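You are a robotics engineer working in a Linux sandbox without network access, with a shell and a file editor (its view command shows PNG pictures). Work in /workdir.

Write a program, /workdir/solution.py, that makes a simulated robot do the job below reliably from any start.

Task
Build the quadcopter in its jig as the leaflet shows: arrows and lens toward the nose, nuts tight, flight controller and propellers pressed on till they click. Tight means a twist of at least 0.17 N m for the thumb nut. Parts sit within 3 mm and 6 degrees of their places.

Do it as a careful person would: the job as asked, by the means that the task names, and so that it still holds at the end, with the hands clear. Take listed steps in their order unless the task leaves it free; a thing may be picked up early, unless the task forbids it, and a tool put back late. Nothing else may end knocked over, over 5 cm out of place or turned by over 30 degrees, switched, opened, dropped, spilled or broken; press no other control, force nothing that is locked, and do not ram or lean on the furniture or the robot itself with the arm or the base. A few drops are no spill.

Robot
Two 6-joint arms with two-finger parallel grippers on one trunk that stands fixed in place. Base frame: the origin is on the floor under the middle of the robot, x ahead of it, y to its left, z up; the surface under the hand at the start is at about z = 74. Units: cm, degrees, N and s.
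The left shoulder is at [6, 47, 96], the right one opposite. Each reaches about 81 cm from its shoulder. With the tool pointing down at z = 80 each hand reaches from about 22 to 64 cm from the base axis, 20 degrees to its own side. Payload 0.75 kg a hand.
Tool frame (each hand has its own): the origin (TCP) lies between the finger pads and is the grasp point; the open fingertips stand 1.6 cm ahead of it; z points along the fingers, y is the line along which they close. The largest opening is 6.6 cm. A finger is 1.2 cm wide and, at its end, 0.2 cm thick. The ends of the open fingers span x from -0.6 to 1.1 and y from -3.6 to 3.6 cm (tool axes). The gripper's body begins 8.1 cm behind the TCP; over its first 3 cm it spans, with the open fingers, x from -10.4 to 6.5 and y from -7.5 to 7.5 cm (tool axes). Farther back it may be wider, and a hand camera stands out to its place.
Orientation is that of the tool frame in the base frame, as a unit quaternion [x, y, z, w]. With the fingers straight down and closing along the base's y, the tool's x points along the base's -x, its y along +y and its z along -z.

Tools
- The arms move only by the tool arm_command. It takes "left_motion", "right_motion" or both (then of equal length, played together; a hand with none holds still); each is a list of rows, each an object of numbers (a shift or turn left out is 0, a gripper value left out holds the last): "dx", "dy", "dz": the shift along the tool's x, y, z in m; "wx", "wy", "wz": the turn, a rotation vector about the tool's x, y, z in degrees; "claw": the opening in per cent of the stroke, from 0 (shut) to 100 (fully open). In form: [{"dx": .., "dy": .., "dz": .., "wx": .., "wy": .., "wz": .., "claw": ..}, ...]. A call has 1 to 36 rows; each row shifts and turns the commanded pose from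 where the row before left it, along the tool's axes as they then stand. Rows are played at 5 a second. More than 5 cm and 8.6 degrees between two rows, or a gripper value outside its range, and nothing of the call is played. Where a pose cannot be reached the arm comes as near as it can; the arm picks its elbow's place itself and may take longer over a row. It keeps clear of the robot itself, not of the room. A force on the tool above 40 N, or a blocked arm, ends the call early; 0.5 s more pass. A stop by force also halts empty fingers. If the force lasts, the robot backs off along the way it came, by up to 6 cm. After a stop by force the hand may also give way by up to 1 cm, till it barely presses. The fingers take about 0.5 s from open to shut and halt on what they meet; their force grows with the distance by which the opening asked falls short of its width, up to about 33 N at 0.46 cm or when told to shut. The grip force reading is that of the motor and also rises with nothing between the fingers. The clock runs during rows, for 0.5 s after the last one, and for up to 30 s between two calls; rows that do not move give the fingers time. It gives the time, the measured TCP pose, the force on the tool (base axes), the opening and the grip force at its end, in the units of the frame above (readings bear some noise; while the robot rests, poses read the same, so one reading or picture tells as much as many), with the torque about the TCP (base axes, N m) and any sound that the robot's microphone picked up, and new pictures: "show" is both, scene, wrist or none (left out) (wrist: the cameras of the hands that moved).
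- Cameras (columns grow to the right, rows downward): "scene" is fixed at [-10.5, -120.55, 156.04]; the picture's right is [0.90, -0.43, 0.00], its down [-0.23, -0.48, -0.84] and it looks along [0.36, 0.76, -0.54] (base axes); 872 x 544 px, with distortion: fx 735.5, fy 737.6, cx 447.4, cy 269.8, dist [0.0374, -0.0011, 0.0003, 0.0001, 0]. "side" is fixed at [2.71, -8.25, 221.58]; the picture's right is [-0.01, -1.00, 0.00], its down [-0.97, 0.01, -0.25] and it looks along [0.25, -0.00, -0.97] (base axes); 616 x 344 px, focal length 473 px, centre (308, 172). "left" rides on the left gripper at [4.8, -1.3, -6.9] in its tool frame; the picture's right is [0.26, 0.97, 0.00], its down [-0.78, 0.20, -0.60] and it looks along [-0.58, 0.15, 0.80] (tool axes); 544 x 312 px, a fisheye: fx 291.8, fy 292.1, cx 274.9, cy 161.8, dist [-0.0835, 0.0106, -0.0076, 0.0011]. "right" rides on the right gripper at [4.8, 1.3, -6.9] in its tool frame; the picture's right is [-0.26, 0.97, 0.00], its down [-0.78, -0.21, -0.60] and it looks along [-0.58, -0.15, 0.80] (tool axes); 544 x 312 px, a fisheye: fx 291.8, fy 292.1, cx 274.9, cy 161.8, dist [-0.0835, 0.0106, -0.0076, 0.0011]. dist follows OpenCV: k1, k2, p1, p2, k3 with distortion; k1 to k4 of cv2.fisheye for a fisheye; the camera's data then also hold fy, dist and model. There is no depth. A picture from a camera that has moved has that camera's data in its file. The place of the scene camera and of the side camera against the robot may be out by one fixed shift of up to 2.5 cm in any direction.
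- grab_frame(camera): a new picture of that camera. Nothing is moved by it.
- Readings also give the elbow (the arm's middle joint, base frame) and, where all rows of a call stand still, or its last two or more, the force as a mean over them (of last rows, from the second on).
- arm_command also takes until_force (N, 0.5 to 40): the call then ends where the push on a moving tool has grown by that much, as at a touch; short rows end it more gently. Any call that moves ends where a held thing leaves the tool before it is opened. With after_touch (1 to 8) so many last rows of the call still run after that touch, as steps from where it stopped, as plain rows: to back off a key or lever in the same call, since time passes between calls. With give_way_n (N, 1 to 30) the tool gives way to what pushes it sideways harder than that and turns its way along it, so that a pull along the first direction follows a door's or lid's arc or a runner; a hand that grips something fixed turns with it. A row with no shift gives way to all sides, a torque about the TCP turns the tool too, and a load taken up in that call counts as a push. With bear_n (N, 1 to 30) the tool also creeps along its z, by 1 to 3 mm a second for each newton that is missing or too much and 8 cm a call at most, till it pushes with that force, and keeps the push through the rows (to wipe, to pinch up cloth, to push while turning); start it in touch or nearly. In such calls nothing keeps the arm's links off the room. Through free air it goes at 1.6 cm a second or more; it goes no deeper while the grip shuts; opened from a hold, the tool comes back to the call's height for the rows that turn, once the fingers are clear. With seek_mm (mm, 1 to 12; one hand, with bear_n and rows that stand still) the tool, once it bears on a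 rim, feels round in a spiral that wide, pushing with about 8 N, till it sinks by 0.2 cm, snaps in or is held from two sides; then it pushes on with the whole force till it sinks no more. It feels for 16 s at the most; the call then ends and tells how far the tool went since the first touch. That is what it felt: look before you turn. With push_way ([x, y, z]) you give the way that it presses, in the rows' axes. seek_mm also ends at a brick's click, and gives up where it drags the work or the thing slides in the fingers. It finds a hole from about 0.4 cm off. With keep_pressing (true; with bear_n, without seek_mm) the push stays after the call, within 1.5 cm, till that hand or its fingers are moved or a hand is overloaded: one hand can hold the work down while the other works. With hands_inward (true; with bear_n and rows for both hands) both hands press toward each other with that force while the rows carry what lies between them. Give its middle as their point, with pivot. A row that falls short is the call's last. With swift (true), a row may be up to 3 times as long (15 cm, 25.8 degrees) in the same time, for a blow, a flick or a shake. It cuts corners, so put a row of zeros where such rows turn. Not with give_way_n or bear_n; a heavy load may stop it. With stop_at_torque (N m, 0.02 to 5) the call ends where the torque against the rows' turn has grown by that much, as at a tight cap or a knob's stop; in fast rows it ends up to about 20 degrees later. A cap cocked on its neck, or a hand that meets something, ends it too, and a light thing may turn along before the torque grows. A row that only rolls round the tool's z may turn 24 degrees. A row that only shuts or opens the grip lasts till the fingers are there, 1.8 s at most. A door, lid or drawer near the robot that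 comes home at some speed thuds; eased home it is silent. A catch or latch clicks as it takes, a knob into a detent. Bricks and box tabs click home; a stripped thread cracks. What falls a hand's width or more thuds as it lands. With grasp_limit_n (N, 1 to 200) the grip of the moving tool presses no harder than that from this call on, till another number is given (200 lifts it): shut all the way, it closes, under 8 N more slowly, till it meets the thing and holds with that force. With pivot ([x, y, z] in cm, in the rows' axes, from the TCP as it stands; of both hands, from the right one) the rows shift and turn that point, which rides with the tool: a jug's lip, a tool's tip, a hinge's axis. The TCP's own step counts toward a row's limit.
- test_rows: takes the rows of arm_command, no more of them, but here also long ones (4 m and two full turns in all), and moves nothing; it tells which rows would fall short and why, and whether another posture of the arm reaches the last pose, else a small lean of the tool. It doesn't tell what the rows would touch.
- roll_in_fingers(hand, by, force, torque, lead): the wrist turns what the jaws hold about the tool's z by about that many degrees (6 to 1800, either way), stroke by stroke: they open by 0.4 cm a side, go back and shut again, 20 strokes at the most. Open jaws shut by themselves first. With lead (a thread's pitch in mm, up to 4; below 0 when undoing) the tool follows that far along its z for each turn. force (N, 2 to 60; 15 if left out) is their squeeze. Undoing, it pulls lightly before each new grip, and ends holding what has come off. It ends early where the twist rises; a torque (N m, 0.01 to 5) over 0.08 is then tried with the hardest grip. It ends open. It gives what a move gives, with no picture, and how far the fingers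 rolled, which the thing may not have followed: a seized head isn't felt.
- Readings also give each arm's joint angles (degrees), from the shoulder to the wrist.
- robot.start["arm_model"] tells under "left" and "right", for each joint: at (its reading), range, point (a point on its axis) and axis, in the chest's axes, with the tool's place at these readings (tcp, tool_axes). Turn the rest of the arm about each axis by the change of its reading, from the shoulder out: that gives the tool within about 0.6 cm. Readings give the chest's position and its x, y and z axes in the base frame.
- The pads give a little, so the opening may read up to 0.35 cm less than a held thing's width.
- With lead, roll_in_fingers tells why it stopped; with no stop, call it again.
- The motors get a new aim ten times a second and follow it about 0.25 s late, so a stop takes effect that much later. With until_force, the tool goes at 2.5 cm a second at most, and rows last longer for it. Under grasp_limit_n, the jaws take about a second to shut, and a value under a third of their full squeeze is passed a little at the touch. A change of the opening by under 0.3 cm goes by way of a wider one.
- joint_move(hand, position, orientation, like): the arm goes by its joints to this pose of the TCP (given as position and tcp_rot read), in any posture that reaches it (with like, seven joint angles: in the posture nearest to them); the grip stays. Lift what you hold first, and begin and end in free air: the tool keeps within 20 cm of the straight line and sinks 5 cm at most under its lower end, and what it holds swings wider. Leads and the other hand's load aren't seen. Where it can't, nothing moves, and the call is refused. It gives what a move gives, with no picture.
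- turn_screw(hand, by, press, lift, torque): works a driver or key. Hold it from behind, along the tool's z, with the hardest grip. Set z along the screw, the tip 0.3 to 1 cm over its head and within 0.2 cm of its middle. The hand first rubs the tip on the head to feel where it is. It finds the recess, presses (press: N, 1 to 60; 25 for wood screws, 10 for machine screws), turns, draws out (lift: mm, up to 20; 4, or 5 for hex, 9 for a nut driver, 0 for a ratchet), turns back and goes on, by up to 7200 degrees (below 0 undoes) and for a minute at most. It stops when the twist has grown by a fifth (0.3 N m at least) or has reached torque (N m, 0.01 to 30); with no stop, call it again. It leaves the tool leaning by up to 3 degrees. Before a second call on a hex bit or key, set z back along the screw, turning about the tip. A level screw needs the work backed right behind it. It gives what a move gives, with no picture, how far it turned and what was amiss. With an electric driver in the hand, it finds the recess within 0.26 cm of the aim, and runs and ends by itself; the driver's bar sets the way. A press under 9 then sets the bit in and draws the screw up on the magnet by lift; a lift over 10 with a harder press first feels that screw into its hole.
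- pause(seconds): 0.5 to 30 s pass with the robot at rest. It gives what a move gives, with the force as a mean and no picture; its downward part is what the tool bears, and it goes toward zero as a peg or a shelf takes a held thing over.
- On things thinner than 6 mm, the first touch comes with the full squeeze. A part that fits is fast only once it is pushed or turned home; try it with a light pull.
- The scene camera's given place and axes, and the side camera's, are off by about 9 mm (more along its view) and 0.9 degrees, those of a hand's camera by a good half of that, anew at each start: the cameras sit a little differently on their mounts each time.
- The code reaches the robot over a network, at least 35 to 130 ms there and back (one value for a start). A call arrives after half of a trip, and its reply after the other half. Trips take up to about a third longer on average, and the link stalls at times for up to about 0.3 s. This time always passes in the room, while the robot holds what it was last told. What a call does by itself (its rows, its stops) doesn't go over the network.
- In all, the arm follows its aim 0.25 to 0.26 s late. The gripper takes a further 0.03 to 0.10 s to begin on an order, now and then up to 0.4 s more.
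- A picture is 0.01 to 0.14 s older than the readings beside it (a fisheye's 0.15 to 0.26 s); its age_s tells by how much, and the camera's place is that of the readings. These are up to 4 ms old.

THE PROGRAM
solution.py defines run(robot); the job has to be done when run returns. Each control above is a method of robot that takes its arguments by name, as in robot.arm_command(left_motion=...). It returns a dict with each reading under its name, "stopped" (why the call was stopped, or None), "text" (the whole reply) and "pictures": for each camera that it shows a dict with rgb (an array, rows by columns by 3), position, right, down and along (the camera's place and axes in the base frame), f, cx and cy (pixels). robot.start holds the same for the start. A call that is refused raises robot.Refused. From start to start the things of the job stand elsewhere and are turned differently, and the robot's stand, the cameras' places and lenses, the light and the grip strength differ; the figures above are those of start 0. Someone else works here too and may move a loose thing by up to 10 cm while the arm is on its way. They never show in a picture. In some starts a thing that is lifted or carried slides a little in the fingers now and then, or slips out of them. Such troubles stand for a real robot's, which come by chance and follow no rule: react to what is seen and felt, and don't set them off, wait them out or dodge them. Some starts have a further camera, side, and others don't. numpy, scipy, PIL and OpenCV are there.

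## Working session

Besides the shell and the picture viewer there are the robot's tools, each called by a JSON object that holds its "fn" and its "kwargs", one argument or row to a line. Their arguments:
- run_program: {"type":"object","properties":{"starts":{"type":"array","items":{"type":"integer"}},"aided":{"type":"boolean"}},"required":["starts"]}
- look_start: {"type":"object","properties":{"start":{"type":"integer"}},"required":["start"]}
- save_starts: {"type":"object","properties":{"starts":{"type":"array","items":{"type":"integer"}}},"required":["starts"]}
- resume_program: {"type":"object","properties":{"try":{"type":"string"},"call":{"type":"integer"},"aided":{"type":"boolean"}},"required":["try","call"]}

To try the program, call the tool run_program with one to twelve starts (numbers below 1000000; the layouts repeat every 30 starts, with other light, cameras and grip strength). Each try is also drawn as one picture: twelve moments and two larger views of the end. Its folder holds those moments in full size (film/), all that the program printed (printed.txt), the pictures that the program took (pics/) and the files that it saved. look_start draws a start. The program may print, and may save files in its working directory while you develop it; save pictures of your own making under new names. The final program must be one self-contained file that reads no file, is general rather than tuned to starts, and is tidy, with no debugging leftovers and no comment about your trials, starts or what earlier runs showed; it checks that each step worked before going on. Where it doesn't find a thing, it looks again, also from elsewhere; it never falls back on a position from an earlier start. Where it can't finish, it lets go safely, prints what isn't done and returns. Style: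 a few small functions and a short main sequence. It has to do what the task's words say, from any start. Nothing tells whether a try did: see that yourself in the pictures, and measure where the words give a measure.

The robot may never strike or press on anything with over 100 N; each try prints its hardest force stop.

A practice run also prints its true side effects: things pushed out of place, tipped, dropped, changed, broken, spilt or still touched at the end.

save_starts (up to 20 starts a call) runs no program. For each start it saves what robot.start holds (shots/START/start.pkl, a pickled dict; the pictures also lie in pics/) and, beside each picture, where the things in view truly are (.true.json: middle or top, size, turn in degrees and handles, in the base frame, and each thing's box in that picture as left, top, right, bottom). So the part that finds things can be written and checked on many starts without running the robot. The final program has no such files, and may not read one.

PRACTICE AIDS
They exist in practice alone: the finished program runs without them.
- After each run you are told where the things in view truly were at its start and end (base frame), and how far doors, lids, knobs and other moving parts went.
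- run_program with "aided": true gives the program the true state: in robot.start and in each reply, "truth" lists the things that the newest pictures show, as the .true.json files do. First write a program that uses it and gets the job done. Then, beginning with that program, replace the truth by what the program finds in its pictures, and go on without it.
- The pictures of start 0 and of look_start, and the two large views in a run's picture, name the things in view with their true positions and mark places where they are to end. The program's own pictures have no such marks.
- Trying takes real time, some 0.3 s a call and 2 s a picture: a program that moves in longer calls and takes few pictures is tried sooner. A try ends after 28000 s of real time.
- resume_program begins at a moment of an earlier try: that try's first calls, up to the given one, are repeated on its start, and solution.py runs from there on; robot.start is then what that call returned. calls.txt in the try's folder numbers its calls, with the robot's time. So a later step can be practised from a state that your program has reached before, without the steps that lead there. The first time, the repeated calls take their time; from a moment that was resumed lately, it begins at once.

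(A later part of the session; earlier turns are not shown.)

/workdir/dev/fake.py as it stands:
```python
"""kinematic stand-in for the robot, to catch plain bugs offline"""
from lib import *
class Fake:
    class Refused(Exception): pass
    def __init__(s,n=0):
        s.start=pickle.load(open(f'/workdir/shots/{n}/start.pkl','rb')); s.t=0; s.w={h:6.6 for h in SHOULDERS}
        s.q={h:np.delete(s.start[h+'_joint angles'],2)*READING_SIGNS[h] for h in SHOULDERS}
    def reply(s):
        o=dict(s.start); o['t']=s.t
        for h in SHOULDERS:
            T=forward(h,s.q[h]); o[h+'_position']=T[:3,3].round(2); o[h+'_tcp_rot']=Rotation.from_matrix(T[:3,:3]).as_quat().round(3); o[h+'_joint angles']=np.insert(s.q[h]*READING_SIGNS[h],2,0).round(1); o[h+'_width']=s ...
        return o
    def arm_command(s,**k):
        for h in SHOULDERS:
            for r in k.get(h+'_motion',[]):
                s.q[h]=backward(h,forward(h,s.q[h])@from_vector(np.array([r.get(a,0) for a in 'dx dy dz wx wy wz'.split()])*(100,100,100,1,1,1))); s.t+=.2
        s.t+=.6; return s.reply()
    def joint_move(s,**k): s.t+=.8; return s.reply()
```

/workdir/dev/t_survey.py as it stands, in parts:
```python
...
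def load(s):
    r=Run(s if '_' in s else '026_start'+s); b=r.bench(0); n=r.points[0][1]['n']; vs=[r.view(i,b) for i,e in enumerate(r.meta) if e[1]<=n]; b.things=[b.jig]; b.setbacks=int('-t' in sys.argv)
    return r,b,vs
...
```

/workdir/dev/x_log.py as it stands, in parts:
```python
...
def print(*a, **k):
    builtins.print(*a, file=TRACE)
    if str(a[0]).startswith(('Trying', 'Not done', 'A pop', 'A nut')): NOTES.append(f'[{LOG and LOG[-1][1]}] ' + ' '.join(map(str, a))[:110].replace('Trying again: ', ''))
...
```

{"fn": "run_program", "kwargs": {
  "starts": [1020,1022,1026,1032,1036,1040]
}}

```text
start 1020: the program ran to its end; ended at 1691 s after 1064 calls; force stops 0; side effects: none; picture: runs/037_start1020/film.png
truly, at the start (base frame, cm): orange motor arm middle [38.1, 34.8, 75.8], turned 149.0 degrees; silver motor arm middle [30.1, 16.3, 76.3], turned 80.0 degrees; orange motor arm middle [36.8, 18.7, 76.3], turned 94.0 degrees; silver motor arm middle [48.6, 27.8, 75.8], turned -101.0 degrees; power board middle [28.4, -36.1, 74.8], turned 180.0 degrees; nose camera middle [64.3, -47.7, 75.4], turned -128.0 degrees; red spacer middle [29.1, -14.6, 75.3], turned 91.0 degrees; red spacer middle [46.9, -24.5, 75.3], turned 97.0 degrees; red spacer middle [61.3, -4.8, 75.3], turned -32.0 degrees; red spacer middle [31.6, -46.4, 75.3], turned 108.0 degrees; top plate middle [47.4, -60.9, 74.7], turned 50.0 degrees; orange propeller middle [65.9, 20.4, 74.9], turned 138.0 degrees; white propeller middle [41.0, -26.8, 74.9], turned -26.0 degrees; orange propeller middle [54.6, -46.6, 74.9], turned 142.0 degrees; white propeller middle [41.7, 4.8, 74.9], turned 90.0 degrees; flight controller middle [33.2, -23.6, 74.6], turned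 28.0 degrees
truly, at the end (base frame, cm): orange motor arm middle [51.4, -13.4, 77.1], turned -46.0 degrees; silver motor arm middle [51.4, -2.6, 77.1], turned 45.0 degrees; orange motor arm middle [40.5, -2.6, 77.1], turned 136.0 degrees; silver motor arm middle [40.5, -4.2, 77.9], turned -130.0 degrees; power board middle [28.4, -36.1, 74.8], turned 180.0 degrees; nose camera middle [64.3, -47.7, 75.4], turned -128.0 degrees; red spacer middle [29.1, -14.6, 75.3], turned 91.0 degrees; red spacer middle [46.9, -24.5, 75.3], turned 97.0 degrees; red spacer middle [61.3, -4.8, 75.3], turned -32.0 degrees; red spacer middle [31.6, -46.4, 75.3], turned 108.0 degrees; top plate middle [47.4, -60.9, 74.7], turned 50.0 degrees; orange propeller middle [65.9, 20.4, 74.9], turned 138.0 degrees; white propeller middle [41.0, -26.8, 74.9], turned -26.0 degrees; orange propeller middle [54.6, -46.6, 74.9], turned 142.0 degrees; white propeller middle [29.8, 4.1, 74.9], turned -30.0 degrees; flight controller middle [33.2, -23.6, 74.6], turned 28.0 degrees
Trying again: the silver arm slipped out
Trying again: no silver arm is to be seen
Trying again: no silver arm is to be seen
Trying again: no silver arm is to be seen
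Trying again: no silver arm is to be seen
Not done: silver arm, power board, flight controller, camera, spacer, spacer, spacer, spacer, top plate, nut, nut, nut, nut, white propeller, orange propeller, orange propeller, white propeller

start 1022: the program ran to its end; ended at 2464 s after 1831 calls; force stops 0; side effects: none; picture: runs/037_start1022/film.png
truly, at the start (base frame, cm): orange motor arm middle [50.2, 40.7, 75.8], turned 161.0 degrees; silver motor arm middle [59.9, 44.9, 75.8], turned -91.0 degrees; orange motor arm middle [41.9, 20.9, 76.2], turned 174.0 degrees; silver motor arm middle [41.3, 50.6, 75.8], turned 13.0 degrees; power board middle [35.1, 6.4, 74.8], turned -122.0 degrees; nose camera middle [31.5, -16.1, 75.4], turned -174.0 degrees; red spacer middle [55.2, -18.6, 75.8], turned 155.0 degrees; red spacer middle [66.4, -5.6, 75.3], turned 5.0 degrees; red spacer middle [46.7, -27.4, 75.3], turned 118.0 degrees; red spacer middle [40.8, -25.3, 75.3], turned 101.0 degrees; top plate middle [32.4, -28.2, 74.7], turned -102.0 degrees; orange propeller middle [65.4, 18.5, 75.0], turned 44.0 degrees; white propeller middle [61.6, -39.5, 74.9], turned -71.0 degrees; orange propeller middle [66.1, -20.6, 74.9], turned 179.0 degrees; white propeller middle [68.4, 44.7, 74.9], turned 152.0 degrees; flight controller middle [72.5, -20.2, 74.6], turned 93.0 degrees
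truly, at the end (base frame, cm): orange motor arm middle [45.5, 17.3, 77.1], turned 136.0 degrees; silver motor arm middle [56.3, 17.5, 77.1], turned 46.0 degrees; orange motor arm middle [56.5, 6.7, 77.1], turned -44.0 degrees; silver motor arm middle [45.7, 6.6, 77.1], turned -134.0 degrees; power board middle [51.9, 12.1, 77.4], turned -89.0 degrees; nose camera middle [45.3, 12.0, 77.5], turned -89.0 degrees; red spacer middle [53.6, 9.5, 78.1], turned 126.0 degrees; red spacer middle [48.4, 9.4, 78.1], turned 87.0 degrees; top plate middle [51.0, 12.1, 80.1], turned -179.0 degrees; orange propeller middle [41.9, 20.9, 79.5], turned -44.0 degrees; white propeller middle [42.1, 2.9, 79.5], turned -134.0 degrees; orange propeller middle [60.1, 3.1, 79.5], turned -45.0 degrees; white propeller middle [59.8, 21.2, 79.5], turned 46.0 degrees; flight controller middle [51.0, 12.1, 78.4], turned -89.0 degrees; thumb nut middle [48.4, 9.4, 80.5], turned 142.0 degrees; thumb nut middle [48.4, 14.6, 80.5], turned 131.0 degrees
Trying again: something is in the way of the fingers
A pop was heard, but the flight controller is out of reach and was not pressed again.
Trying again: the orange propeller was missed
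The quadcopter is built.

start 1026: the program ran to its end; ended at 2339 s after 1786 calls; force stops 0; side effects: none; picture: runs/037_start1026/film.png
truly, at the start (base frame, cm): orange motor arm middle [33.9, 37.6, 75.8], turned -37.0 degrees; silver motor arm middle [49.3, 45.3, 75.8], turned -160.0 degrees; orange motor arm middle [35.5, 25.1, 76.3], turned 149.0 degrees; silver motor arm middle [54.0, 30.0, 75.8], turned -66.0 degrees; power board middle [28.1, -18.0, 74.8], turned 107.0 degrees; nose camera middle [28.8, -7.7, 75.4], turned -138.0 degrees; red spacer middle [65.2, 13.7, 75.3], turned 90.0 degrees; red spacer middle [50.1, -43.6, 75.3], turned -126.0 degrees; red spacer middle [54.8, -17.6, 75.3], turned -157.0 degrees; red spacer middle [35.5, -14.4, 75.3], turned 173.0 degrees; top plate middle [42.8, -15.2, 74.7], turned -36.0 degrees; orange propeller middle [48.7, 15.4, 74.9], turned -99.0 degrees; white propeller middle [46.9, -29.1, 74.9], turned -166.0 degrees; orange propeller middle [56.1, -30.6, 74.9], turned 167.0 degrees; white propeller middle [62.2, 35.9, 74.9], turned -6.0 degrees; flight controller middle [63.5, -28.8, 74.6], turned -28.0 degrees
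truly, at the end (base frame, cm): orange motor arm middle [51.4, -3.4, 77.1], turned -45.0 degrees; silver motor arm middle [40.6, -3.3, 77.1], turned -135.0 degrees; orange motor arm middle [40.6, 7.4, 77.1], turned 135.0 degrees; silver motor arm middle [51.4, 7.4, 77.1], turned 45.0 degrees; power board middle [46.9, 2.0, 77.4], turned -90.0 degrees; nose camera middle [40.3, 2.0, 77.5], turned -90.0 degrees; red spacer middle [48.6, 4.6, 78.1], turned 145.0 degrees; red spacer middle [48.5, -0.6, 78.1], turned 149.0 degrees; red spacer middle [43.4, 4.6, 78.1], turned -9.0 degrees; top plate middle [46.0, 2.0, 80.1], turned 90.0 degrees; orange propeller middle [37.0, 11.0, 79.5], turned 136.0 degrees; white propeller middle [37.0, -6.9, 79.5], turned 44.0 degrees; orange propeller middle [55.0, -7.0, 79.5], turned 135.0 degrees; white propeller middle [55.0, 11.0, 79.5], turned -135.0 degrees; flight controller middle [46.0, 2.0, 78.4], turned -90.0 degrees; thumb nut middle [48.6, 4.6, 80.5], turned -52.0 degrees
Trying again: the orange arm slipped out
The quadcopter is built.

start 1032: the program ran to its end; ended at 2453 s after 1853 calls; force stops 0; side effects: none; picture: runs/037_start1032/film.png
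truly, at the start (base frame, cm): orange motor arm middle [36.8, 12.4, 76.2], turned 139.0 degrees; silver motor arm middle [31.8, 39.5, 75.8], turned 73.0 degrees; orange motor arm middle [42.1, 37.8, 75.8], turned 85.0 degrees; silver motor arm middle [49.2, 32.0, 76.0], turned 101.0 degrees; power board middle [33.6, -23.6, 74.8], turned -68.0 degrees; nose camera middle [57.9, -34.0, 75.4], turned -166.0 degrees; red spacer middle [68.4, -27.3, 75.3], turned 147.0 degrees; red spacer middle [59.5, -42.6, 75.3], turned 106.0 degrees; red spacer middle [29.0, -9.6, 75.3], turned -31.0 degrees; red spacer middle [55.4, -21.7, 75.3], turned 54.0 degrees; top plate middle [30.7, -34.9, 74.7], turned 32.0 degrees; orange propeller middle [52.9, 17.0, 75.0], turned -46.0 degrees; white propeller middle [59.4, -8.8, 74.9], turned -176.0 degrees; orange propeller middle [50.1, -45.2, 74.9], turned -126.0 degrees; white propeller middle [57.4, 38.4, 74.9], turned 172.0 degrees; flight controller middle [43.1, -14.0, 74.6], turned -85.0 degrees
truly, at the end (base frame, cm): orange motor arm middle [51.3, -3.5, 77.1], turned -46.0 degrees; silver motor arm middle [51.4, 7.3, 77.1], turned 45.0 degrees; orange motor arm middle [40.6, 7.4, 77.1], turned 135.0 degrees; silver motor arm middle [40.6, -3.3, 77.1], turned -135.0 degrees; power board middle [46.9, 2.0, 77.4], turned -90.0 degrees; nose camera middle [40.3, 2.1, 77.5], turned -90.0 degrees; red spacer middle [48.6, 4.6, 78.1], turned -160.0 degrees; red spacer middle [43.4, -0.6, 78.1], turned 156.0 degrees; red spacer middle [43.4, 4.6, 78.1], turned -22.0 degrees; red spacer middle [48.6, -0.6, 78.1], turned 82.0 degrees; top plate middle [46.0, 2.0, 80.1], turned 180.0 degrees; orange propeller middle [37.0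, 11.0, 79.5], turned -44.0 degrees; white propeller middle [37.0, -6.9, 79.5], turned 44.0 degrees; orange propeller middle [54.9, -7.1, 79.5], turned 135.0 degrees; white propeller middle [55.0, 10.9, 79.5], turned 45.0 degrees; flight controller middle [46.0, 2.0, 78.4], turned -90.0 degrees
Trying again: the orange arm slipped out
Trying again: stopped (left hand): the held thing left the tool; the commanded pose is now the measured one
The quadcopter is built.

start 1036: the program ran to its end; ended at 2367 s after 1851 calls; force stops 0; side effects: none; picture: runs/037_start1036/film.png
truly, at the start (base frame, cm): orange motor arm middle [28.2, 42.1, 75.8], turned -82.0 degrees; silver motor arm middle [36.5, 28.4, 76.3], turned 90.0 degrees; orange motor arm middle [50.1, 45.9, 75.8], turned -150.0 degrees; silver motor arm middle [38.9, 17.2, 75.8], turned -19.0 degrees; power board middle [28.7, -13.5, 74.8], turned 154.0 degrees; nose camera middle [64.0, -39.6, 75.4], turned 154.0 degrees; red spacer middle [65.6, -28.6, 75.3], turned 82.0 degrees; red spacer middle [62.0, -9.1, 75.3], turned 104.0 degrees; red spacer middle [40.1, -25.7, 75.3], turned -111.0 degrees; red spacer middle [54.0, -41.2, 75.3], turned 9.0 degrees; top plate middle [31.1, -38.1, 74.7], turned 96.0 degrees; orange propeller middle [50.5, 30.7, 74.9], turned 49.0 degrees; white propeller middle [52.7, -20.8, 74.9], turned -10.0 degrees; orange propeller middle [62.4, -18.7, 74.9], turned -13.0 degrees; white propeller middle [65.4, 31.4, 74.9], turned -1.0 degrees; flight controller middle [37.1, -15.5, 74.6], turned -88.0 degrees
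truly, at the end (base frame, cm): orange motor arm middle [51.4, -3.5, 77.1], turned -46.0 degrees; silver motor arm middle [51.5, 7.3, 77.1], turned 44.0 degrees; orange motor arm middle [40.6, 7.4, 77.1], turned 135.0 degrees; silver motor arm middle [40.6, -3.4, 77.1], turned -135.0 degrees; power board middle [46.9, 2.0, 77.4], turned -90.0 degrees; nose camera middle [40.3, 2.0, 77.5], turned -91.0 degrees; red spacer middle [43.4, 4.6, 78.1], turned -171.0 degrees; red spacer middle [48.6, 4.6, 78.1], turned 115.0 degrees; red spacer middle [48.6, -0.6, 78.1], turned 158.0 degrees; red spacer middle [43.4, -0.6, 78.1], turned -141.0 degrees; top plate middle [46.0, 2.0, 80.1], turned -90.0 degrees; orange propeller middle [37.1, 11.0, 79.5], turned -45.0 degrees; white propeller middle [37.0, -7.0, 79.5], turned -136.0 degrees; orange propeller middle [54.9, -7.1, 79.5], turned -46.0 degrees; white propeller middle [55.1, 10.9, 79.5], turned -136.0 degrees; flight controller middle [46.0, 2.0, 78.4], turned -90.0 degrees
The quadcopter is built.

start 1040: the program ran to its end; ended at 2570 s after 1894 calls; force stops 0; side effects: none; picture: runs/037_start1040/film.png
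truly, at the start (base frame, cm): orange motor arm middle [32.6, 5.4, 75.8], turned 92.0 degrees; silver motor arm middle [47.9, 32.9, 75.8], turned -97.0 degrees; orange motor arm middle [32.9, 30.5, 75.8], turned -110.0 degrees; silver motor arm middle [50.2, 17.7, 76.3], turned -18.0 degrees; power board middle [28.5, -25.2, 74.8], turned -151.0 degrees; nose camera middle [66.3, -37.7, 75.4], turned 103.0 degrees; red spacer middle [45.6, -26.8, 75.3], turned 169.0 degrees; red spacer middle [40.6, -45.9, 75.3], turned -150.0 degrees; red spacer middle [29.5, -6.6, 75.3], turned 129.0 degrees; red spacer middle [55.8, -20.7, 75.3], turned 89.0 degrees; top plate middle [34.6, -36.2, 74.7], turned -174.0 degrees; orange propeller middle [63.4, 24.9, 74.9], turned -173.0 degrees; white propeller middle [54.5, -33.8, 74.9], turned 27.0 degrees; orange propeller middle [49.1, -15.9, 75.0], turned 156.0 degrees; white propeller middle [47.1, 10.3, 74.9], turned 92.0 degrees; flight controller middle [38.0, -22.7, 74.6], turned -157.0 degrees
truly, at the end (base frame, cm): orange motor arm middle [51.4, -8.4, 77.1], turned -45.0 degrees; silver motor arm middle [51.5, 2.3, 77.1], turned 44.0 degrees; orange motor arm middle [40.7, 2.5, 77.1], turned 135.0 degrees; silver motor arm middle [40.5, -8.3, 77.1], turned -136.0 degrees; power board middle [46.9, -3.0, 77.4], turned -91.0 degrees; nose camera middle [40.3, -3.0, 77.5], turned -90.0 degrees; red spacer middle [43.5, -0.4, 78.1], turned 68.0 degrees; red spacer middle [48.6, -5.6, 78.1], turned 23.0 degrees; red spacer middle [43.4, -5.6, 78.1], turned 127.0 degrees; top plate middle [46.0, -3.0, 80.1], turned -1.0 degrees; orange propeller middle [55.0, -12.0, 79.5], turned 134.0 degrees; white propeller middle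 [36.9, -11.8, 79.5], turned -137.0 degrees; orange propeller middle [37.1, 6.1, 79.5], turned 135.0 degrees; white propeller middle [55.1, 5.9, 79.5], turned 44.0 degrees; flight controller middle [46.0, -3.0, 78.4], turned -91.0 degrees; thumb nut middle [43.4, -0.4, 80.5], turned 124.0 degrees
Trying again: a pose is out of reach
The quadcopter is built.
```

View /workdir/runs/037_start1020/film.png

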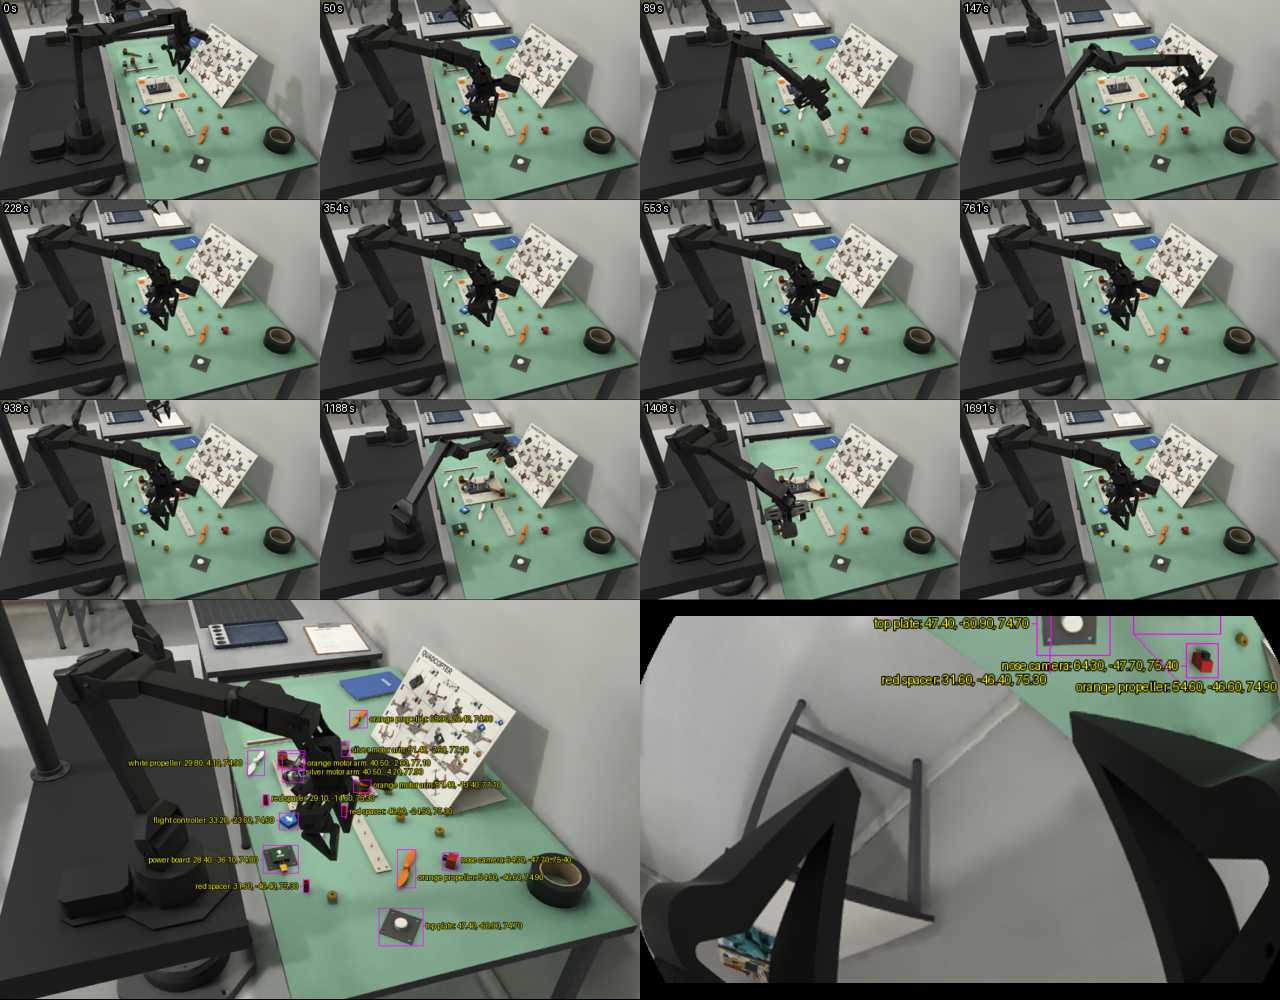

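```bash
cd /workdir; ls runs/037_start1020 runs/037_start1020/pics | head -20; ls runs/037_start1020/pics | wc -l; grep -n -i "left the tool\|thud\|stopped" runs/037_start1020/calls.txt | head; head -3 runs/037_start1020/calls.txt | cut -c1-300; echo; grep -n -i "pop\|snap\|click" runs/037_start1022/calls.txt | cut -c1-260 | head -30; grep -n -i "left the tool" runs/037_start1032/calls.txt | cut -c1-260
```

```text
runs/037_start1020:
calls.txt
film
film.png
pics
printed.txt
solution.py

runs/037_start1020/pics:
000_left.json
000_left.png
000_right.json
000_right.png
000_scene.json
000_scene.png
000_side.json
000_side.png
006_left.json
006_left.png
009_left.json
650
1 2.3 s arm_command
2 3.1 s joint_move
3 4.6 s arm_command
```

```bash
cd /workdir; awk '{print $1,$2}' runs/037_start1020/calls.txt | awk 'NR>1 && $2-p>6{print prev, "->", $0} {p=$2; prev=$0}' | tr '\n' ';'; echo; ls runs/037_start1020/pics/*.png | xargs -n1 basename | sed 's/.png//' | tr '\n' ' '; cat dev/runlib.py; cat dev/x_log.py; sed -n 1,30p dev/x_job.py | cut -c1-200; cat dev/t_topple.py
```

```text
35 60.2 -> 36 66.3;52 94.7 -> 53 101.6;150 234.4 -> 151 267.6;161 276.9 -> 162 286.7;173 295.8 -> 174 302.8;211 341.7 -> 212 348.7;253 388.9 -> 254 395.8;308 461.1 -> 309 472.3;415 609.3 -> 416 641.2;483 727.8 -> 484 761.1;522 808.0 -> 523 814.2;663 981.8 -> 664 1014.7;722 1092.4 -> 723 1123.4;823 1255.6 -> 824 1287.1;891 1376.9 -> 892 1408.2;992 1536.0 -> 993 1567.6;1060 1654.3 -> 1061 1688.7;
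000_left 000_right 000_scene 000_side 006_left 009_left 013_left 017_left 021_left 025_left 029_left 033_left 037_left 040_left 044_left 051_right 055_right 059_right 063_right 067_right 071_right 075_right 079_right 083_right 086_right 090_right 093_right 097_right 1002_right 1005_right 1008_right 100_right 1014_left 1017_left 1020_left 1023_left 1026_left 1029_left 1032_left 1035_left 1038_left 103_right 1041_left 1044_left 1047_left 1050_left 1053_left 1057_left 1060_left 1063_left 1066_left 1069_left 1072_left 1075_left 1078_left 107_right 1081_left 1084_left 1087_left 1090_left 1093_left 1098_right 1101_right 1104_right 1107_right 110_right 1110_right 1113_right 1116_right 1120_right 1123_right 113_right 117_right 120_right 124_right 127_right 133_left 136_left 140_left 143_left 146_left 150_left 153_left 157_left 160_left 163_left 167_left 170_left 173_left 176_left 180_left 184_left 186_left 189_left 192_left 196_left 205_left 211_right 213_right 216_right 219_right 223_right 226_right 229_right 246_right 251_left 254_left 257_left 260_left 263_left 266_left 269_left 290_left 294_left 296_left 299_left 302_left 305_left 315_left 320_right 322_right 325_right 328_right 333_right 336_right 339_right 342_right 345_right 348_right 352_right 355_right 358_right 361_right 364_right 367_right 371_right 374_right 377_right 380_right 383_right 386_right 389_right 393_right 396_right 399_right 402_right 405_right 408_right 411_right 417_left 420_left 423_left 426_left 429_left 432_left 435_left 438_left 442_left 445_left 448_left 451_left 454_left 457_left 460_left 464_left 467_left 470_left 473_left 476_left 479_left 482_left 485_left 488_left 492_left 495_left 500_right 503_right 506_right 509_right 512_right 515_right 519_right 522_right 525_right 528_right 531_right 537_left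 539_left 542_left 545_left 548_left 558_left 563_right 566_right 569_right 572_right 575_right 578_right 581_right 603_right 610_right 613_right 616_right 619_right 622_right 625_right 628_right 631_right 634_right 637_right 640_right 643_right 647_right 650_right 653_right 656_right 659_right 662_right 665_right 668_right 671_right 676_left 679_left 682_left 686_left 689_left 692_left 695_left 698_left 701_left 704_left 707_left 710_left 713_left 716_left 720_left 723_left 726_left 729_left 732_left 735_left 738_left 741_left 744_left 747_left 750_left 755_right 758_right 762_right 765_right 768_right 771_right 774_right 777_right 780_right 784_right 787_right 790_right 793_right 796_right 799_right 802_right 805_right 808_right 811_right 814_right 817_right 820_right 823_right 826_right 830_right 835_left 838_left 841_left 844_left 847_left 850_left 853_left 856_left 859_left 862_left 865_left 868_left 871_left 874_left 878_left 881_left 884_left 887_left 890_left 893_left 896_left 899_left 902_left 905_left 909_left 912_left 915_left 920_right 923_right 926_right 929_right 932_right 935_right 938_right 941_right 944_right 947_right 950_right 954_right 957_right 960_right 963_right 966_right 969_right 972_right 975_right 978_right 981_right 984_right 987_right 990_right 993_right 996_right 999_right from lib import *
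import os,re,json
from fake import Fake
exec(open('/workdir/dev/x_log.py').read().split('_look = ')[0].replace("open('trace.txt', 'w', buffering=1)",'sys.stdout')); _s=open('/workdir/dev/x_log.py').read()
exec('def _name(m): return next((k for k, v in MODELS.items() if v is m), None)\n'+_s[_s.index('def state_of'):])
class Run:
    def __init__(s,d):
        s.d=d if d.startswith('/') else sorted(glob.glob('/workdir/runs/'+d+('' if '_' in d else '_*')))[0]
        s.data=pickle.load(open(s.d+'/log.pkl','rb')); s.log=s.data['log']; s.points=s.data['points']; s.start=int(re.search(r'start(\d+)',s.d).group(1))
        fs=[f for f in glob.glob(s.d+'/pics/*.png') if re.search(r'/\d+_(left|right).png',f) and not os.path.basename(f).startswith('000_')]
        fs.sort(key=lambda f:int(os.path.basename(f).split('_')[0])); s.meta=[e for e in s.log if e[0]=='view']
        s.files=fs[len(fs)-len(s.meta):] if len(s.meta) else []
    def bench(s,k=-1):
        b=Bench(Logged(Fake(s.start%30)))
        if isinstance(k,str): k=[i for i,p in enumerate(s.points) if k in p[0]][-1]
        restore(b,s.points[k][1])
        if len(b.hands[0].errors)==19:
            for h in b.hands: h.errors=h.errors[:18]; h.sightings=[(a,T@pose((0,0,-.4)),w) for a,T,w in h.sightings]
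            calibrate(b)
        return b
    def view(s,i,b=None):
        _,n,side,m=s.meta[i]; v=View(dict(m['pic'],rgb=cv2.imread(s.files[i])[...,::-1].copy()),m['gain'])
        v.T,v.raw,v.side,v.n,v.opening,cam=m['T'],m['raw'],side,n,m['opening'],m['camera']
        if b: v.hand=h=b.hands[side=='right']; v.T=h.camera_at(v.raw); cam=h.camera
        v.cam=cam; v.tool=v.T@inv(cam); v.hide(fingers_model(round(v.opening,1)),inv(cam),3); return v
    def views(s,b=None): return [s.view(i,b) for i in range(len(s.meta))]
    def at(s,n): return int(np.argmin([abs(e[1]-n) for e in s.meta]))
    def calls(s): return [e for e in s.log if e[0]=='call']
def image(v,sc=1): return draw(v,[],sc)
NAMES={'orange motor arm':'orange arm','silver motor arm':'silver arm','nose camera':'camera','red spacer':'spacer'}
def true_things(s):
    out={}
    for f in glob.glob(f'/workdir/shots/{s%30}/pics/*.true.json'):
        for t in json.load(open(f))['things']: out[tuple(t['centre'])]=(NAMES.get(t['name'],t['name']),np.array(t['centre']),t['yaw'])
    return list(out.values())

import pickle, time, base64, zlib, traceback
np.set_printoptions(suppress=True, linewidth=200, precision=3)
LOG, POINTS, STATE = [], [], None
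import builtins, resource
NOTES, TRACE = [], open('trace.txt', 'w', buffering=1)
def print(*a, **k):
    builtins.print(*a, file=TRACE)
    if str(a[0]).startswith(('Trying', 'Not done', 'A pop', 'A nut')): NOTES.append(f'[{LOG and LOG[-1][1]}] ' + ' '.join(map(str, a))[:110].replace('Trying again: ', ''))
def summary(robot, bench):
    builtins.print('; '.join(NOTES[:18]), f'| filled {len(bench.filled)} cpu {time.process_time():.0f} rss {resource.getrusage(0).ru_maxrss // 1000}')
class Logged:
    def __init__(s, robot):
        s.r = robot; s.start = robot.start; s.Refused = robot.Refused; s.n = 0; s.t = robot.start['t']
    def __getattr__(s, name):
        def call(**k):
            o = getattr(s.r, name)(**k); s.n += 1; s.t = o.get('t', s.t)
            LOG.append(('call', s.n, name, {a: len(b) * [0] if 'motion' in a else b for a, b in k.items()}, {a: b for a, b in o.items() if a not in ('pictures', 'text')}))
            if o.get('stopped') and 'touch' not in o['stopped']: print('  STOPPED', s.n, name, o['stopped'][:150])
            return o
        return call
_look = Hand.look
def look(self, *a, **k):
    v = _look(self, *a, **k); v.n = self.robot.n; v.side = self.side
    LOG.append(('view', self.robot.n, self.side, dict(T=v.T, raw=v.raw, opening=self.opening, camera=self.camera, gain=v.gain, pic={a: b for a, b in self.reply['pictures'][self.side].items() if a != 'rgb'})))
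    return v
Hand.look = look
_play = Hand.play
def play(self, aims, *a, **k):
    r0, a0 = self.raw, self.aim
    o = _play(self, aims, *a, **k)
    LOG.append(('play', self.robot.n, self.side, dict(raw0=r0, aim0=a0, aim=self.aim, raw=self.raw, heading=self.heading.copy(), q=self.q)))
    return o
Hand.play = play
_fit = Fit.__init__
def _name(m): return next((k for k, v in MODELS.items() if v is m), None)
def fit_init(self, view, *a, **k):
    _fit(self, view, *a, **k)
    if hasattr(view, 'n') and hasattr(self, 'last'):
        LOG.append(('fit', view.n, view.side, dict(names=[_name(m) for m, T in self.bodies], T=self.T, score=self.score, count=self.count, pixels=self.last.pixels.astype(np.float16), good=self.agreement > .4, body=self.T @ self.bodies[0][1])))
Fit.__init__ = fit_init
def state_of(bench):
    things = list(bench.things)
    if bench.jig and bench.jig not in things: things.append(bench.jig)
    def enc(x):
        if isinstance(x, Thing):
            if x not in things: things.append(x)
            return ('@thing', things.index(x))
        if isinstance(x, Hand): return ('@hand', bench.hands.index(x))
        if isinstance(x, Model): return ('@model', _name(x))
        if isinstance(x, Grip): return ('@grip', (bench.hands.index(x.hand), x.tool, x.width))
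        if isinstance(x, Seat): return ('@seat', SEATS.index(x))
        if isinstance(x, list): return [enc(y) for y in x]
        if isinstance(x, tuple): return tuple(enc(y) for y in x)
        if isinstance(x, dict): return {enc(k): enc(y) for k, y in x.items()}
        return x
    d = lambda o, skip: {k: enc(v) for k, v in vars(o).items() if k not in skip}
    s = dict(bench=d(bench, ('hands', 'robot', 'views', 'troubles')), hands=[d(h, ('robot', 'reply')) for h in bench.hands])
    s['bench']['bare'] = ('@bits', np.packbits(bench.bare))
    s['things'] = [d(t, ()) for t in things]; s['n'] = getattr(bench.hands[0].robot, 'n', 0)
    return pickle.loads(pickle.dumps(s))
def restore(bench, s):
    things = [Thing(t['name'], t['T']) for t in s['things']]
    def dec(x):
        if isinstance(x, tuple) and len(x) == 2 and isinstance(x[0], str) and x[0][:1] == '@':
            if x[0] == '@bits': return np.unpackbits(x[1])[:CELLS[0] * CELLS[1]].reshape(CELLS) > 0
            if x[0] == '@seat': return SEATS[x[1]]
            if x[0] == '@grip': return Grip(bench.hands[x[1][0]], *x[1][1:])
            return things[x[1]] if x[0] == '@thing' else bench.hands[x[1]] if x[0] == '@hand' else MODELS[x[1]]
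        if isinstance(x, list): return [dec(y) for y in x]
        if isinstance(x, tuple): return tuple(dec(y) for y in x)
        if isinstance(x, dict): return {dec(k): dec(y) for k, y in x.items()}
        return x
    if isinstance(s['bench']['filled'], list): s['bench']['filled'] = {('@seat', k): ('@thing', min((j for j, t in enumerate(s['things']) if t['mounted'] and t['name'] == SEATS[k].name), key=lambda j: norm((s['things'][j]['T'] - s['things'][s['bench']['jig'][1]]['T'] @ SEATS[k].T)[:3, 3]))) for k in s['bench']['filled']}; [h.pop('sounds', 0) for h in s['hands']]
    for o, d in [(bench, s['bench']), *zip(bench.hands, s['hands']), *zip(things, s['things'])]:
        for k, v in d.items(): setattr(o, k, dec(v))
    bench.hands[0].robot.n = s['n']
def checkpoint(bench, label):
    s = state_of(bench); POINTS.append((label, s)); print(f"[{s['n']}] t={bench.hands[0].robot.t:.0f} {label}")
    if 'MISHAP' in label: save()
def save(**more):
    pickle.dump(dict(log=LOG, points=POINTS, **more), open('log.pkl', 'wb'))
def begin(robot):
    robot = Logged(robot)
    if STATE:
        pic = dict(rgb=np.zeros((9, 9, 3), np.uint8), f=1, fy=1, cx=1, cy=1, dist=[0] * 4, right=(1, 0, 0), down=(0, 1, 0), along=(0, 0, 1), position=(0, 0, 0))
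        robot.start = dict(robot.start, pictures=dict(left=pic, right=pic))
    bench = Bench(robot)
    if STATE: restore(bench, pickle.loads(zlib.decompress(base64.b64decode(STATE))))
    return robot, bench

def run(robot):
    robot, bench = begin(robot)
    try:
        build(bench)
        withdraw(bench)
        print('Not done:', unfinished(bench))
    except Exception:
        traceback.print_exc(file=__import__('sys').stdout)
    finally:
        save()
        summary(robot, bench)
import sys; sys.path.insert(0,'/workdir/dev')
import t_plan; from t_plan import *
lib.print=lambda *a: log.append(f'({a[3]:.0f},t{a[5]})')
rng=np.random.default_rng(1)
for name in sys.argv[1:]:
  kind=name.split()[-1]
  for R in KINDS[kind].falls:
    for k in range(4):
        b=layout(8); t=loose(b,name)[0]; log.clear(); t0=time.time()
        sp=free_spots(b,t,b.bodies(t)); p=sp[rng.integers(len(sp))][1]
        t.T=flat(*p[:3,3],0)@flat(0,0,-p[2,3]+TABLE+(BOARD if p[2,3]>74.7 else 0),yaw_of(p) if kind=='arm' else rng.uniform(0,360))@resting(t.model,R); s=t.T[:3,3].round(0)
        for n in range(3):
            ok=relay(b,t,SEATS)
            if not ok or not t.toppled: break
        print(name,round(tilt_of(pose(R=R))),s,ok,*log,round(time.time()-t0),flush=True)
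```

```bash
cd /workdir; cat > /tmp/mont.py <<'E'
import sys,cv2,numpy as np,glob,os
d=sys.argv[1]; names=sys.argv[3:]; cols=int(sys.argv[2]); ims=[]
for n in names:
    f=glob.glob(f'runs/{d}/pics/{int(n):03d}_*.png')[0]; im=cv2.imread(f); cv2.putText(im,os.path.basename(f)[:-4],(2,16),0,.6,(0,255,255),2); ims.append(im)
while len(ims)%cols: ims.append(0*ims[0])
cv2.imwrite('/tmp/a.png',np.vstack([np.hstack(ims[i:i+cols]) for i in range(0,len(ims),cols)]))
E
python3 /tmp/mont.py 037_start1020 3 294 299 302 305 315 320 322 325 328 333 336 339
```

```text
(no output)
```

View /tmp/a.png

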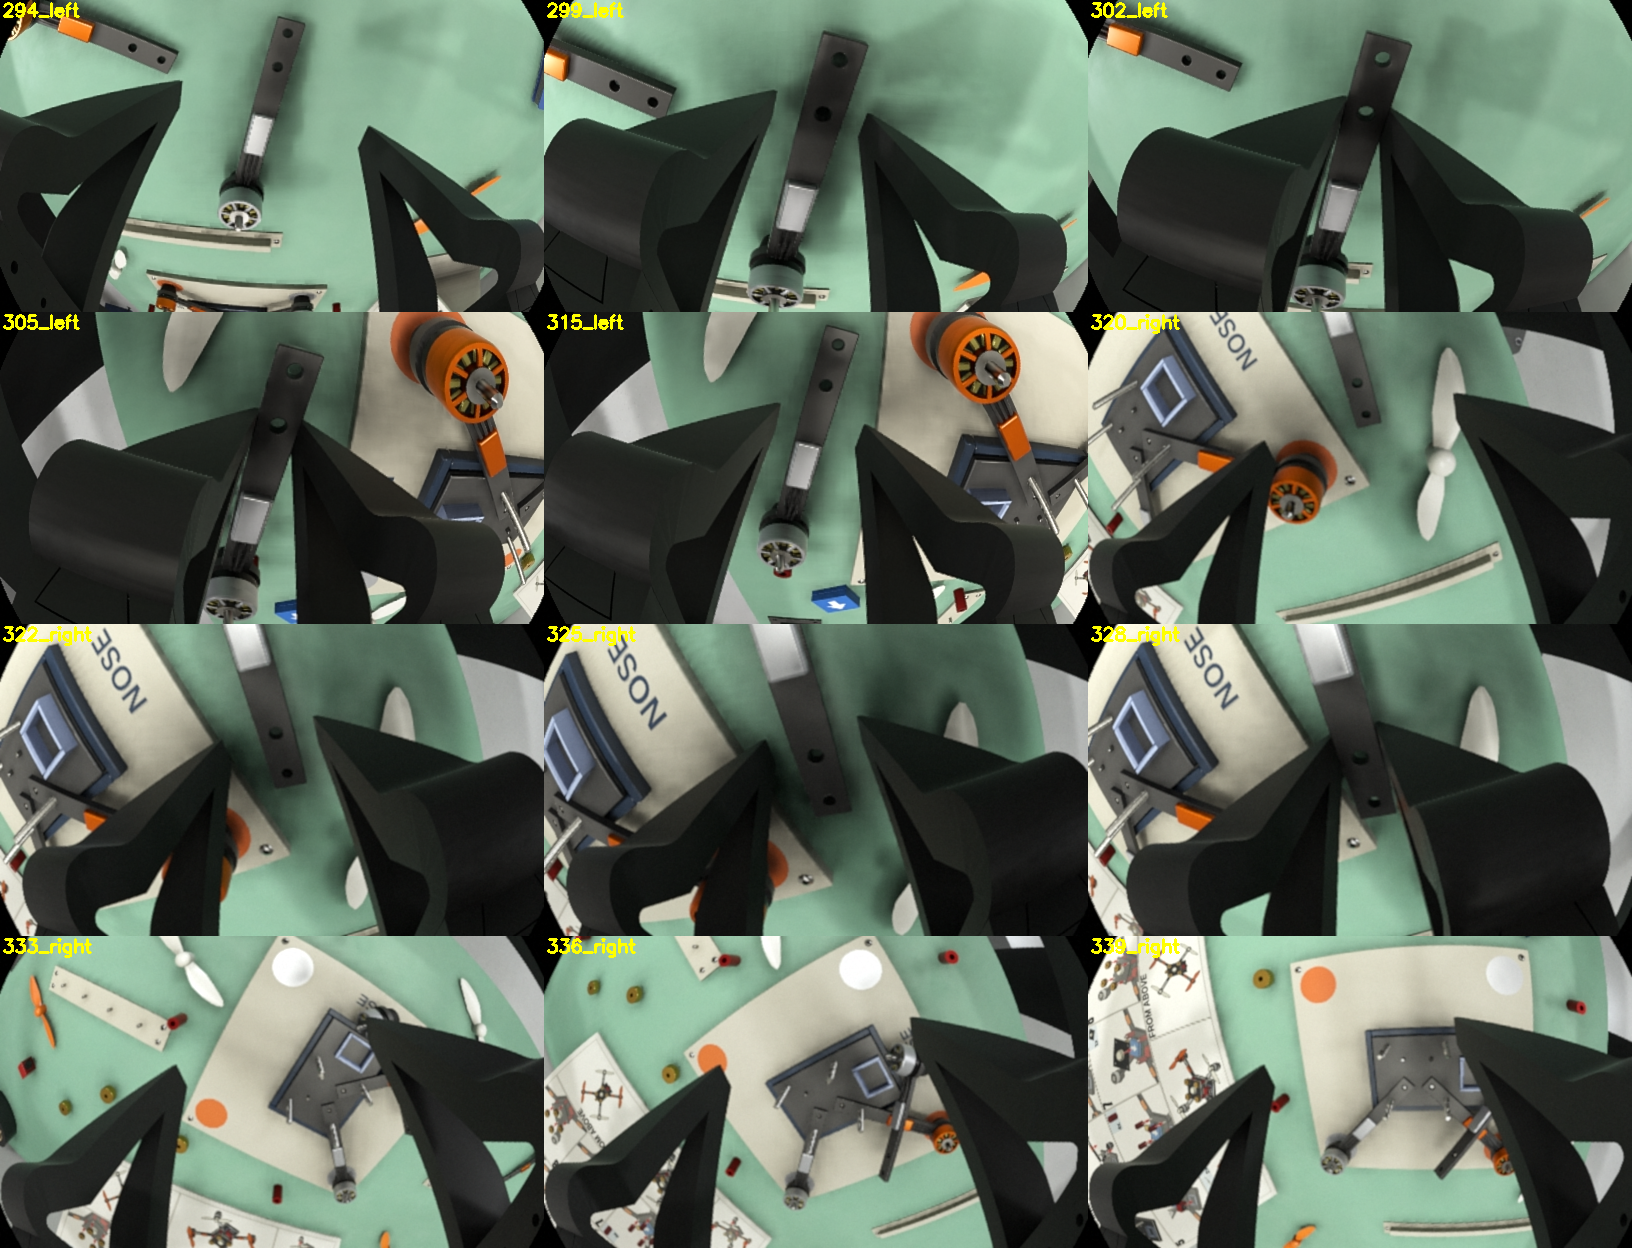

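```bash
cd /workdir; cat dev/lib.py | head -40; python3 -c "
import json; print(json.load(open('runs/037_start1020/pics/336_right.json')))"; python3 /tmp/mont.py 037_start1020 3 342 345 348 352 355 358 361 364 367
```

```text
import sys,pickle,glob,time; sys.path.insert(0,'/workdir/dev')
for _f in sorted(glob.glob('/workdir/src/*.py')): exec(compile(open(_f).read(),_f,'exec'))
from mont import mont
np.set_printoptions(suppress=True,linewidth=200,precision=3)
def finger_mask(rgbs):
    m=np.max([r.max(2) for r in rgbs],0)<95
    m=cv2.morphologyEx(m.astype(np.uint8),cv2.MORPH_CLOSE,np.ones((7,7)))
    return cv2.dilate(m,np.ones((9,9)))>0
def draw(view,outlines,sc=2,crop=None,size=None):
    im=cv2.resize(np.clip(view.rgb,0,255).astype(np.uint8)[...,::-1],None,fx=sc,fy=sc,interpolation=cv2.INTER_CUBIC)
    for o in outlines:
        if not len(o.points): continue
        off,q=o.matches(2)
        for p,d,w in zip(o.pixels,off,q):
            cv2.circle(im,tuple(np.rint(((p+.5)*sc-.5)*16).astype(int).tolist()),14,(0,255,0) if w>.2 and abs(d)<1 else (255,0,255),-1,cv2.LINE_AA,4)
    if crop is not None:
        c=np.clip(np.array(crop[:2]),crop[2],np.array([544,312])-crop[2]); x,y=((c-crop[2])*sc).astype(int); w=int(2*crop[2]*sc); im=im[y:y+w,x:x+w]
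    return im[::-1,::-1].copy()
def dimfit(build,p0,views,Ts,fixed=(),iters=5,sig=0.3,spread=(1,1,1,5,5,5),reach=(4,3,2,2,2,2,2,2),others=None):
    p=dict(p0); names=[k for k in p if k not in fixed]; Ts=list(Ts); T0=list(Ts)
    for it in range(iters):
        m=build(p); n=len(names); H=np.zeros((n+6*len(views),)*2); b=np.zeros(len(H)); dE=[]
        for k in names:
            m2=build({**p,k:p[k]+1e-3}); dE.append((np.concatenate([s2.points[s.edges] for s,s2 in zip(m.solids,m2.solids)])-m.ends))
        rs=[]
        for i,(v,T) in enumerate(zip(views,Ts)):
            o=Outline(v,[(m,T)],others[i] if others else (),2.0)
            if len(o.points)<8: H[n+6*i:n+6*i+6,n+6*i:n+6*i+6]+=np.eye(6); continue
            off,q=o.matches(reach[it]); w=q/(1+(off/(.35*reach[it]))**2)**2*.5
            J=np.zeros((len(off),len(H))); J[:,n+6*i:n+6*i+6]=o.jacobian(T)
            for j,d in enumerate(dE):
                dd=(d[o.edge,0]*(1-o.share[:,None])+d[o.edge,1]*o.share[:,None])@T[:3,:3].T
                J[:,j]=((v.pixels(o.points+dd)-o.pixels)*o.normals).sum(1)/1e-3
            H+=(J.T*w)@J; b+=(J.T*w)@off; rs.append(np.sqrt((w*off**2).sum()/w.sum()))
            P=np.array(spread,float)**-2; ii=np.arange(n+6*i,n+6*i+6); H[ii,ii]+=P; b[ii]-=P*to_vector(inv(T0[i])@T)
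        for j,k in enumerate(names): H[j,j]+=sig**-2; b[j]-=(p[k]-p0[k])/sig**2
        d=np.linalg.solve(H,b)
        for j,k in enumerate(names): p[k]+=d[j]
        Ts=[T@from_vector(d[n+6*i:n+6*i+6]) for i,T in enumerate(Ts)]
    sd=np.sqrt(np.diag(inv(H)))
{'position': [37.35, -17.03, 101.49], 'right': [-0.8218, 0.5599, -0.1048], 'down': [0.4743, 0.7744, 0.4187], 'along': [0.3156, 0.2945, -0.9021], 'f': 291.8, 'cx': 274.9, 'cy': 161.8, 'fy': 292.1, 'dist': [-0.0835, 0.0106, -0.0076, 0.0011], 'model': 'fisheye', 'age_s': 0.21}
```

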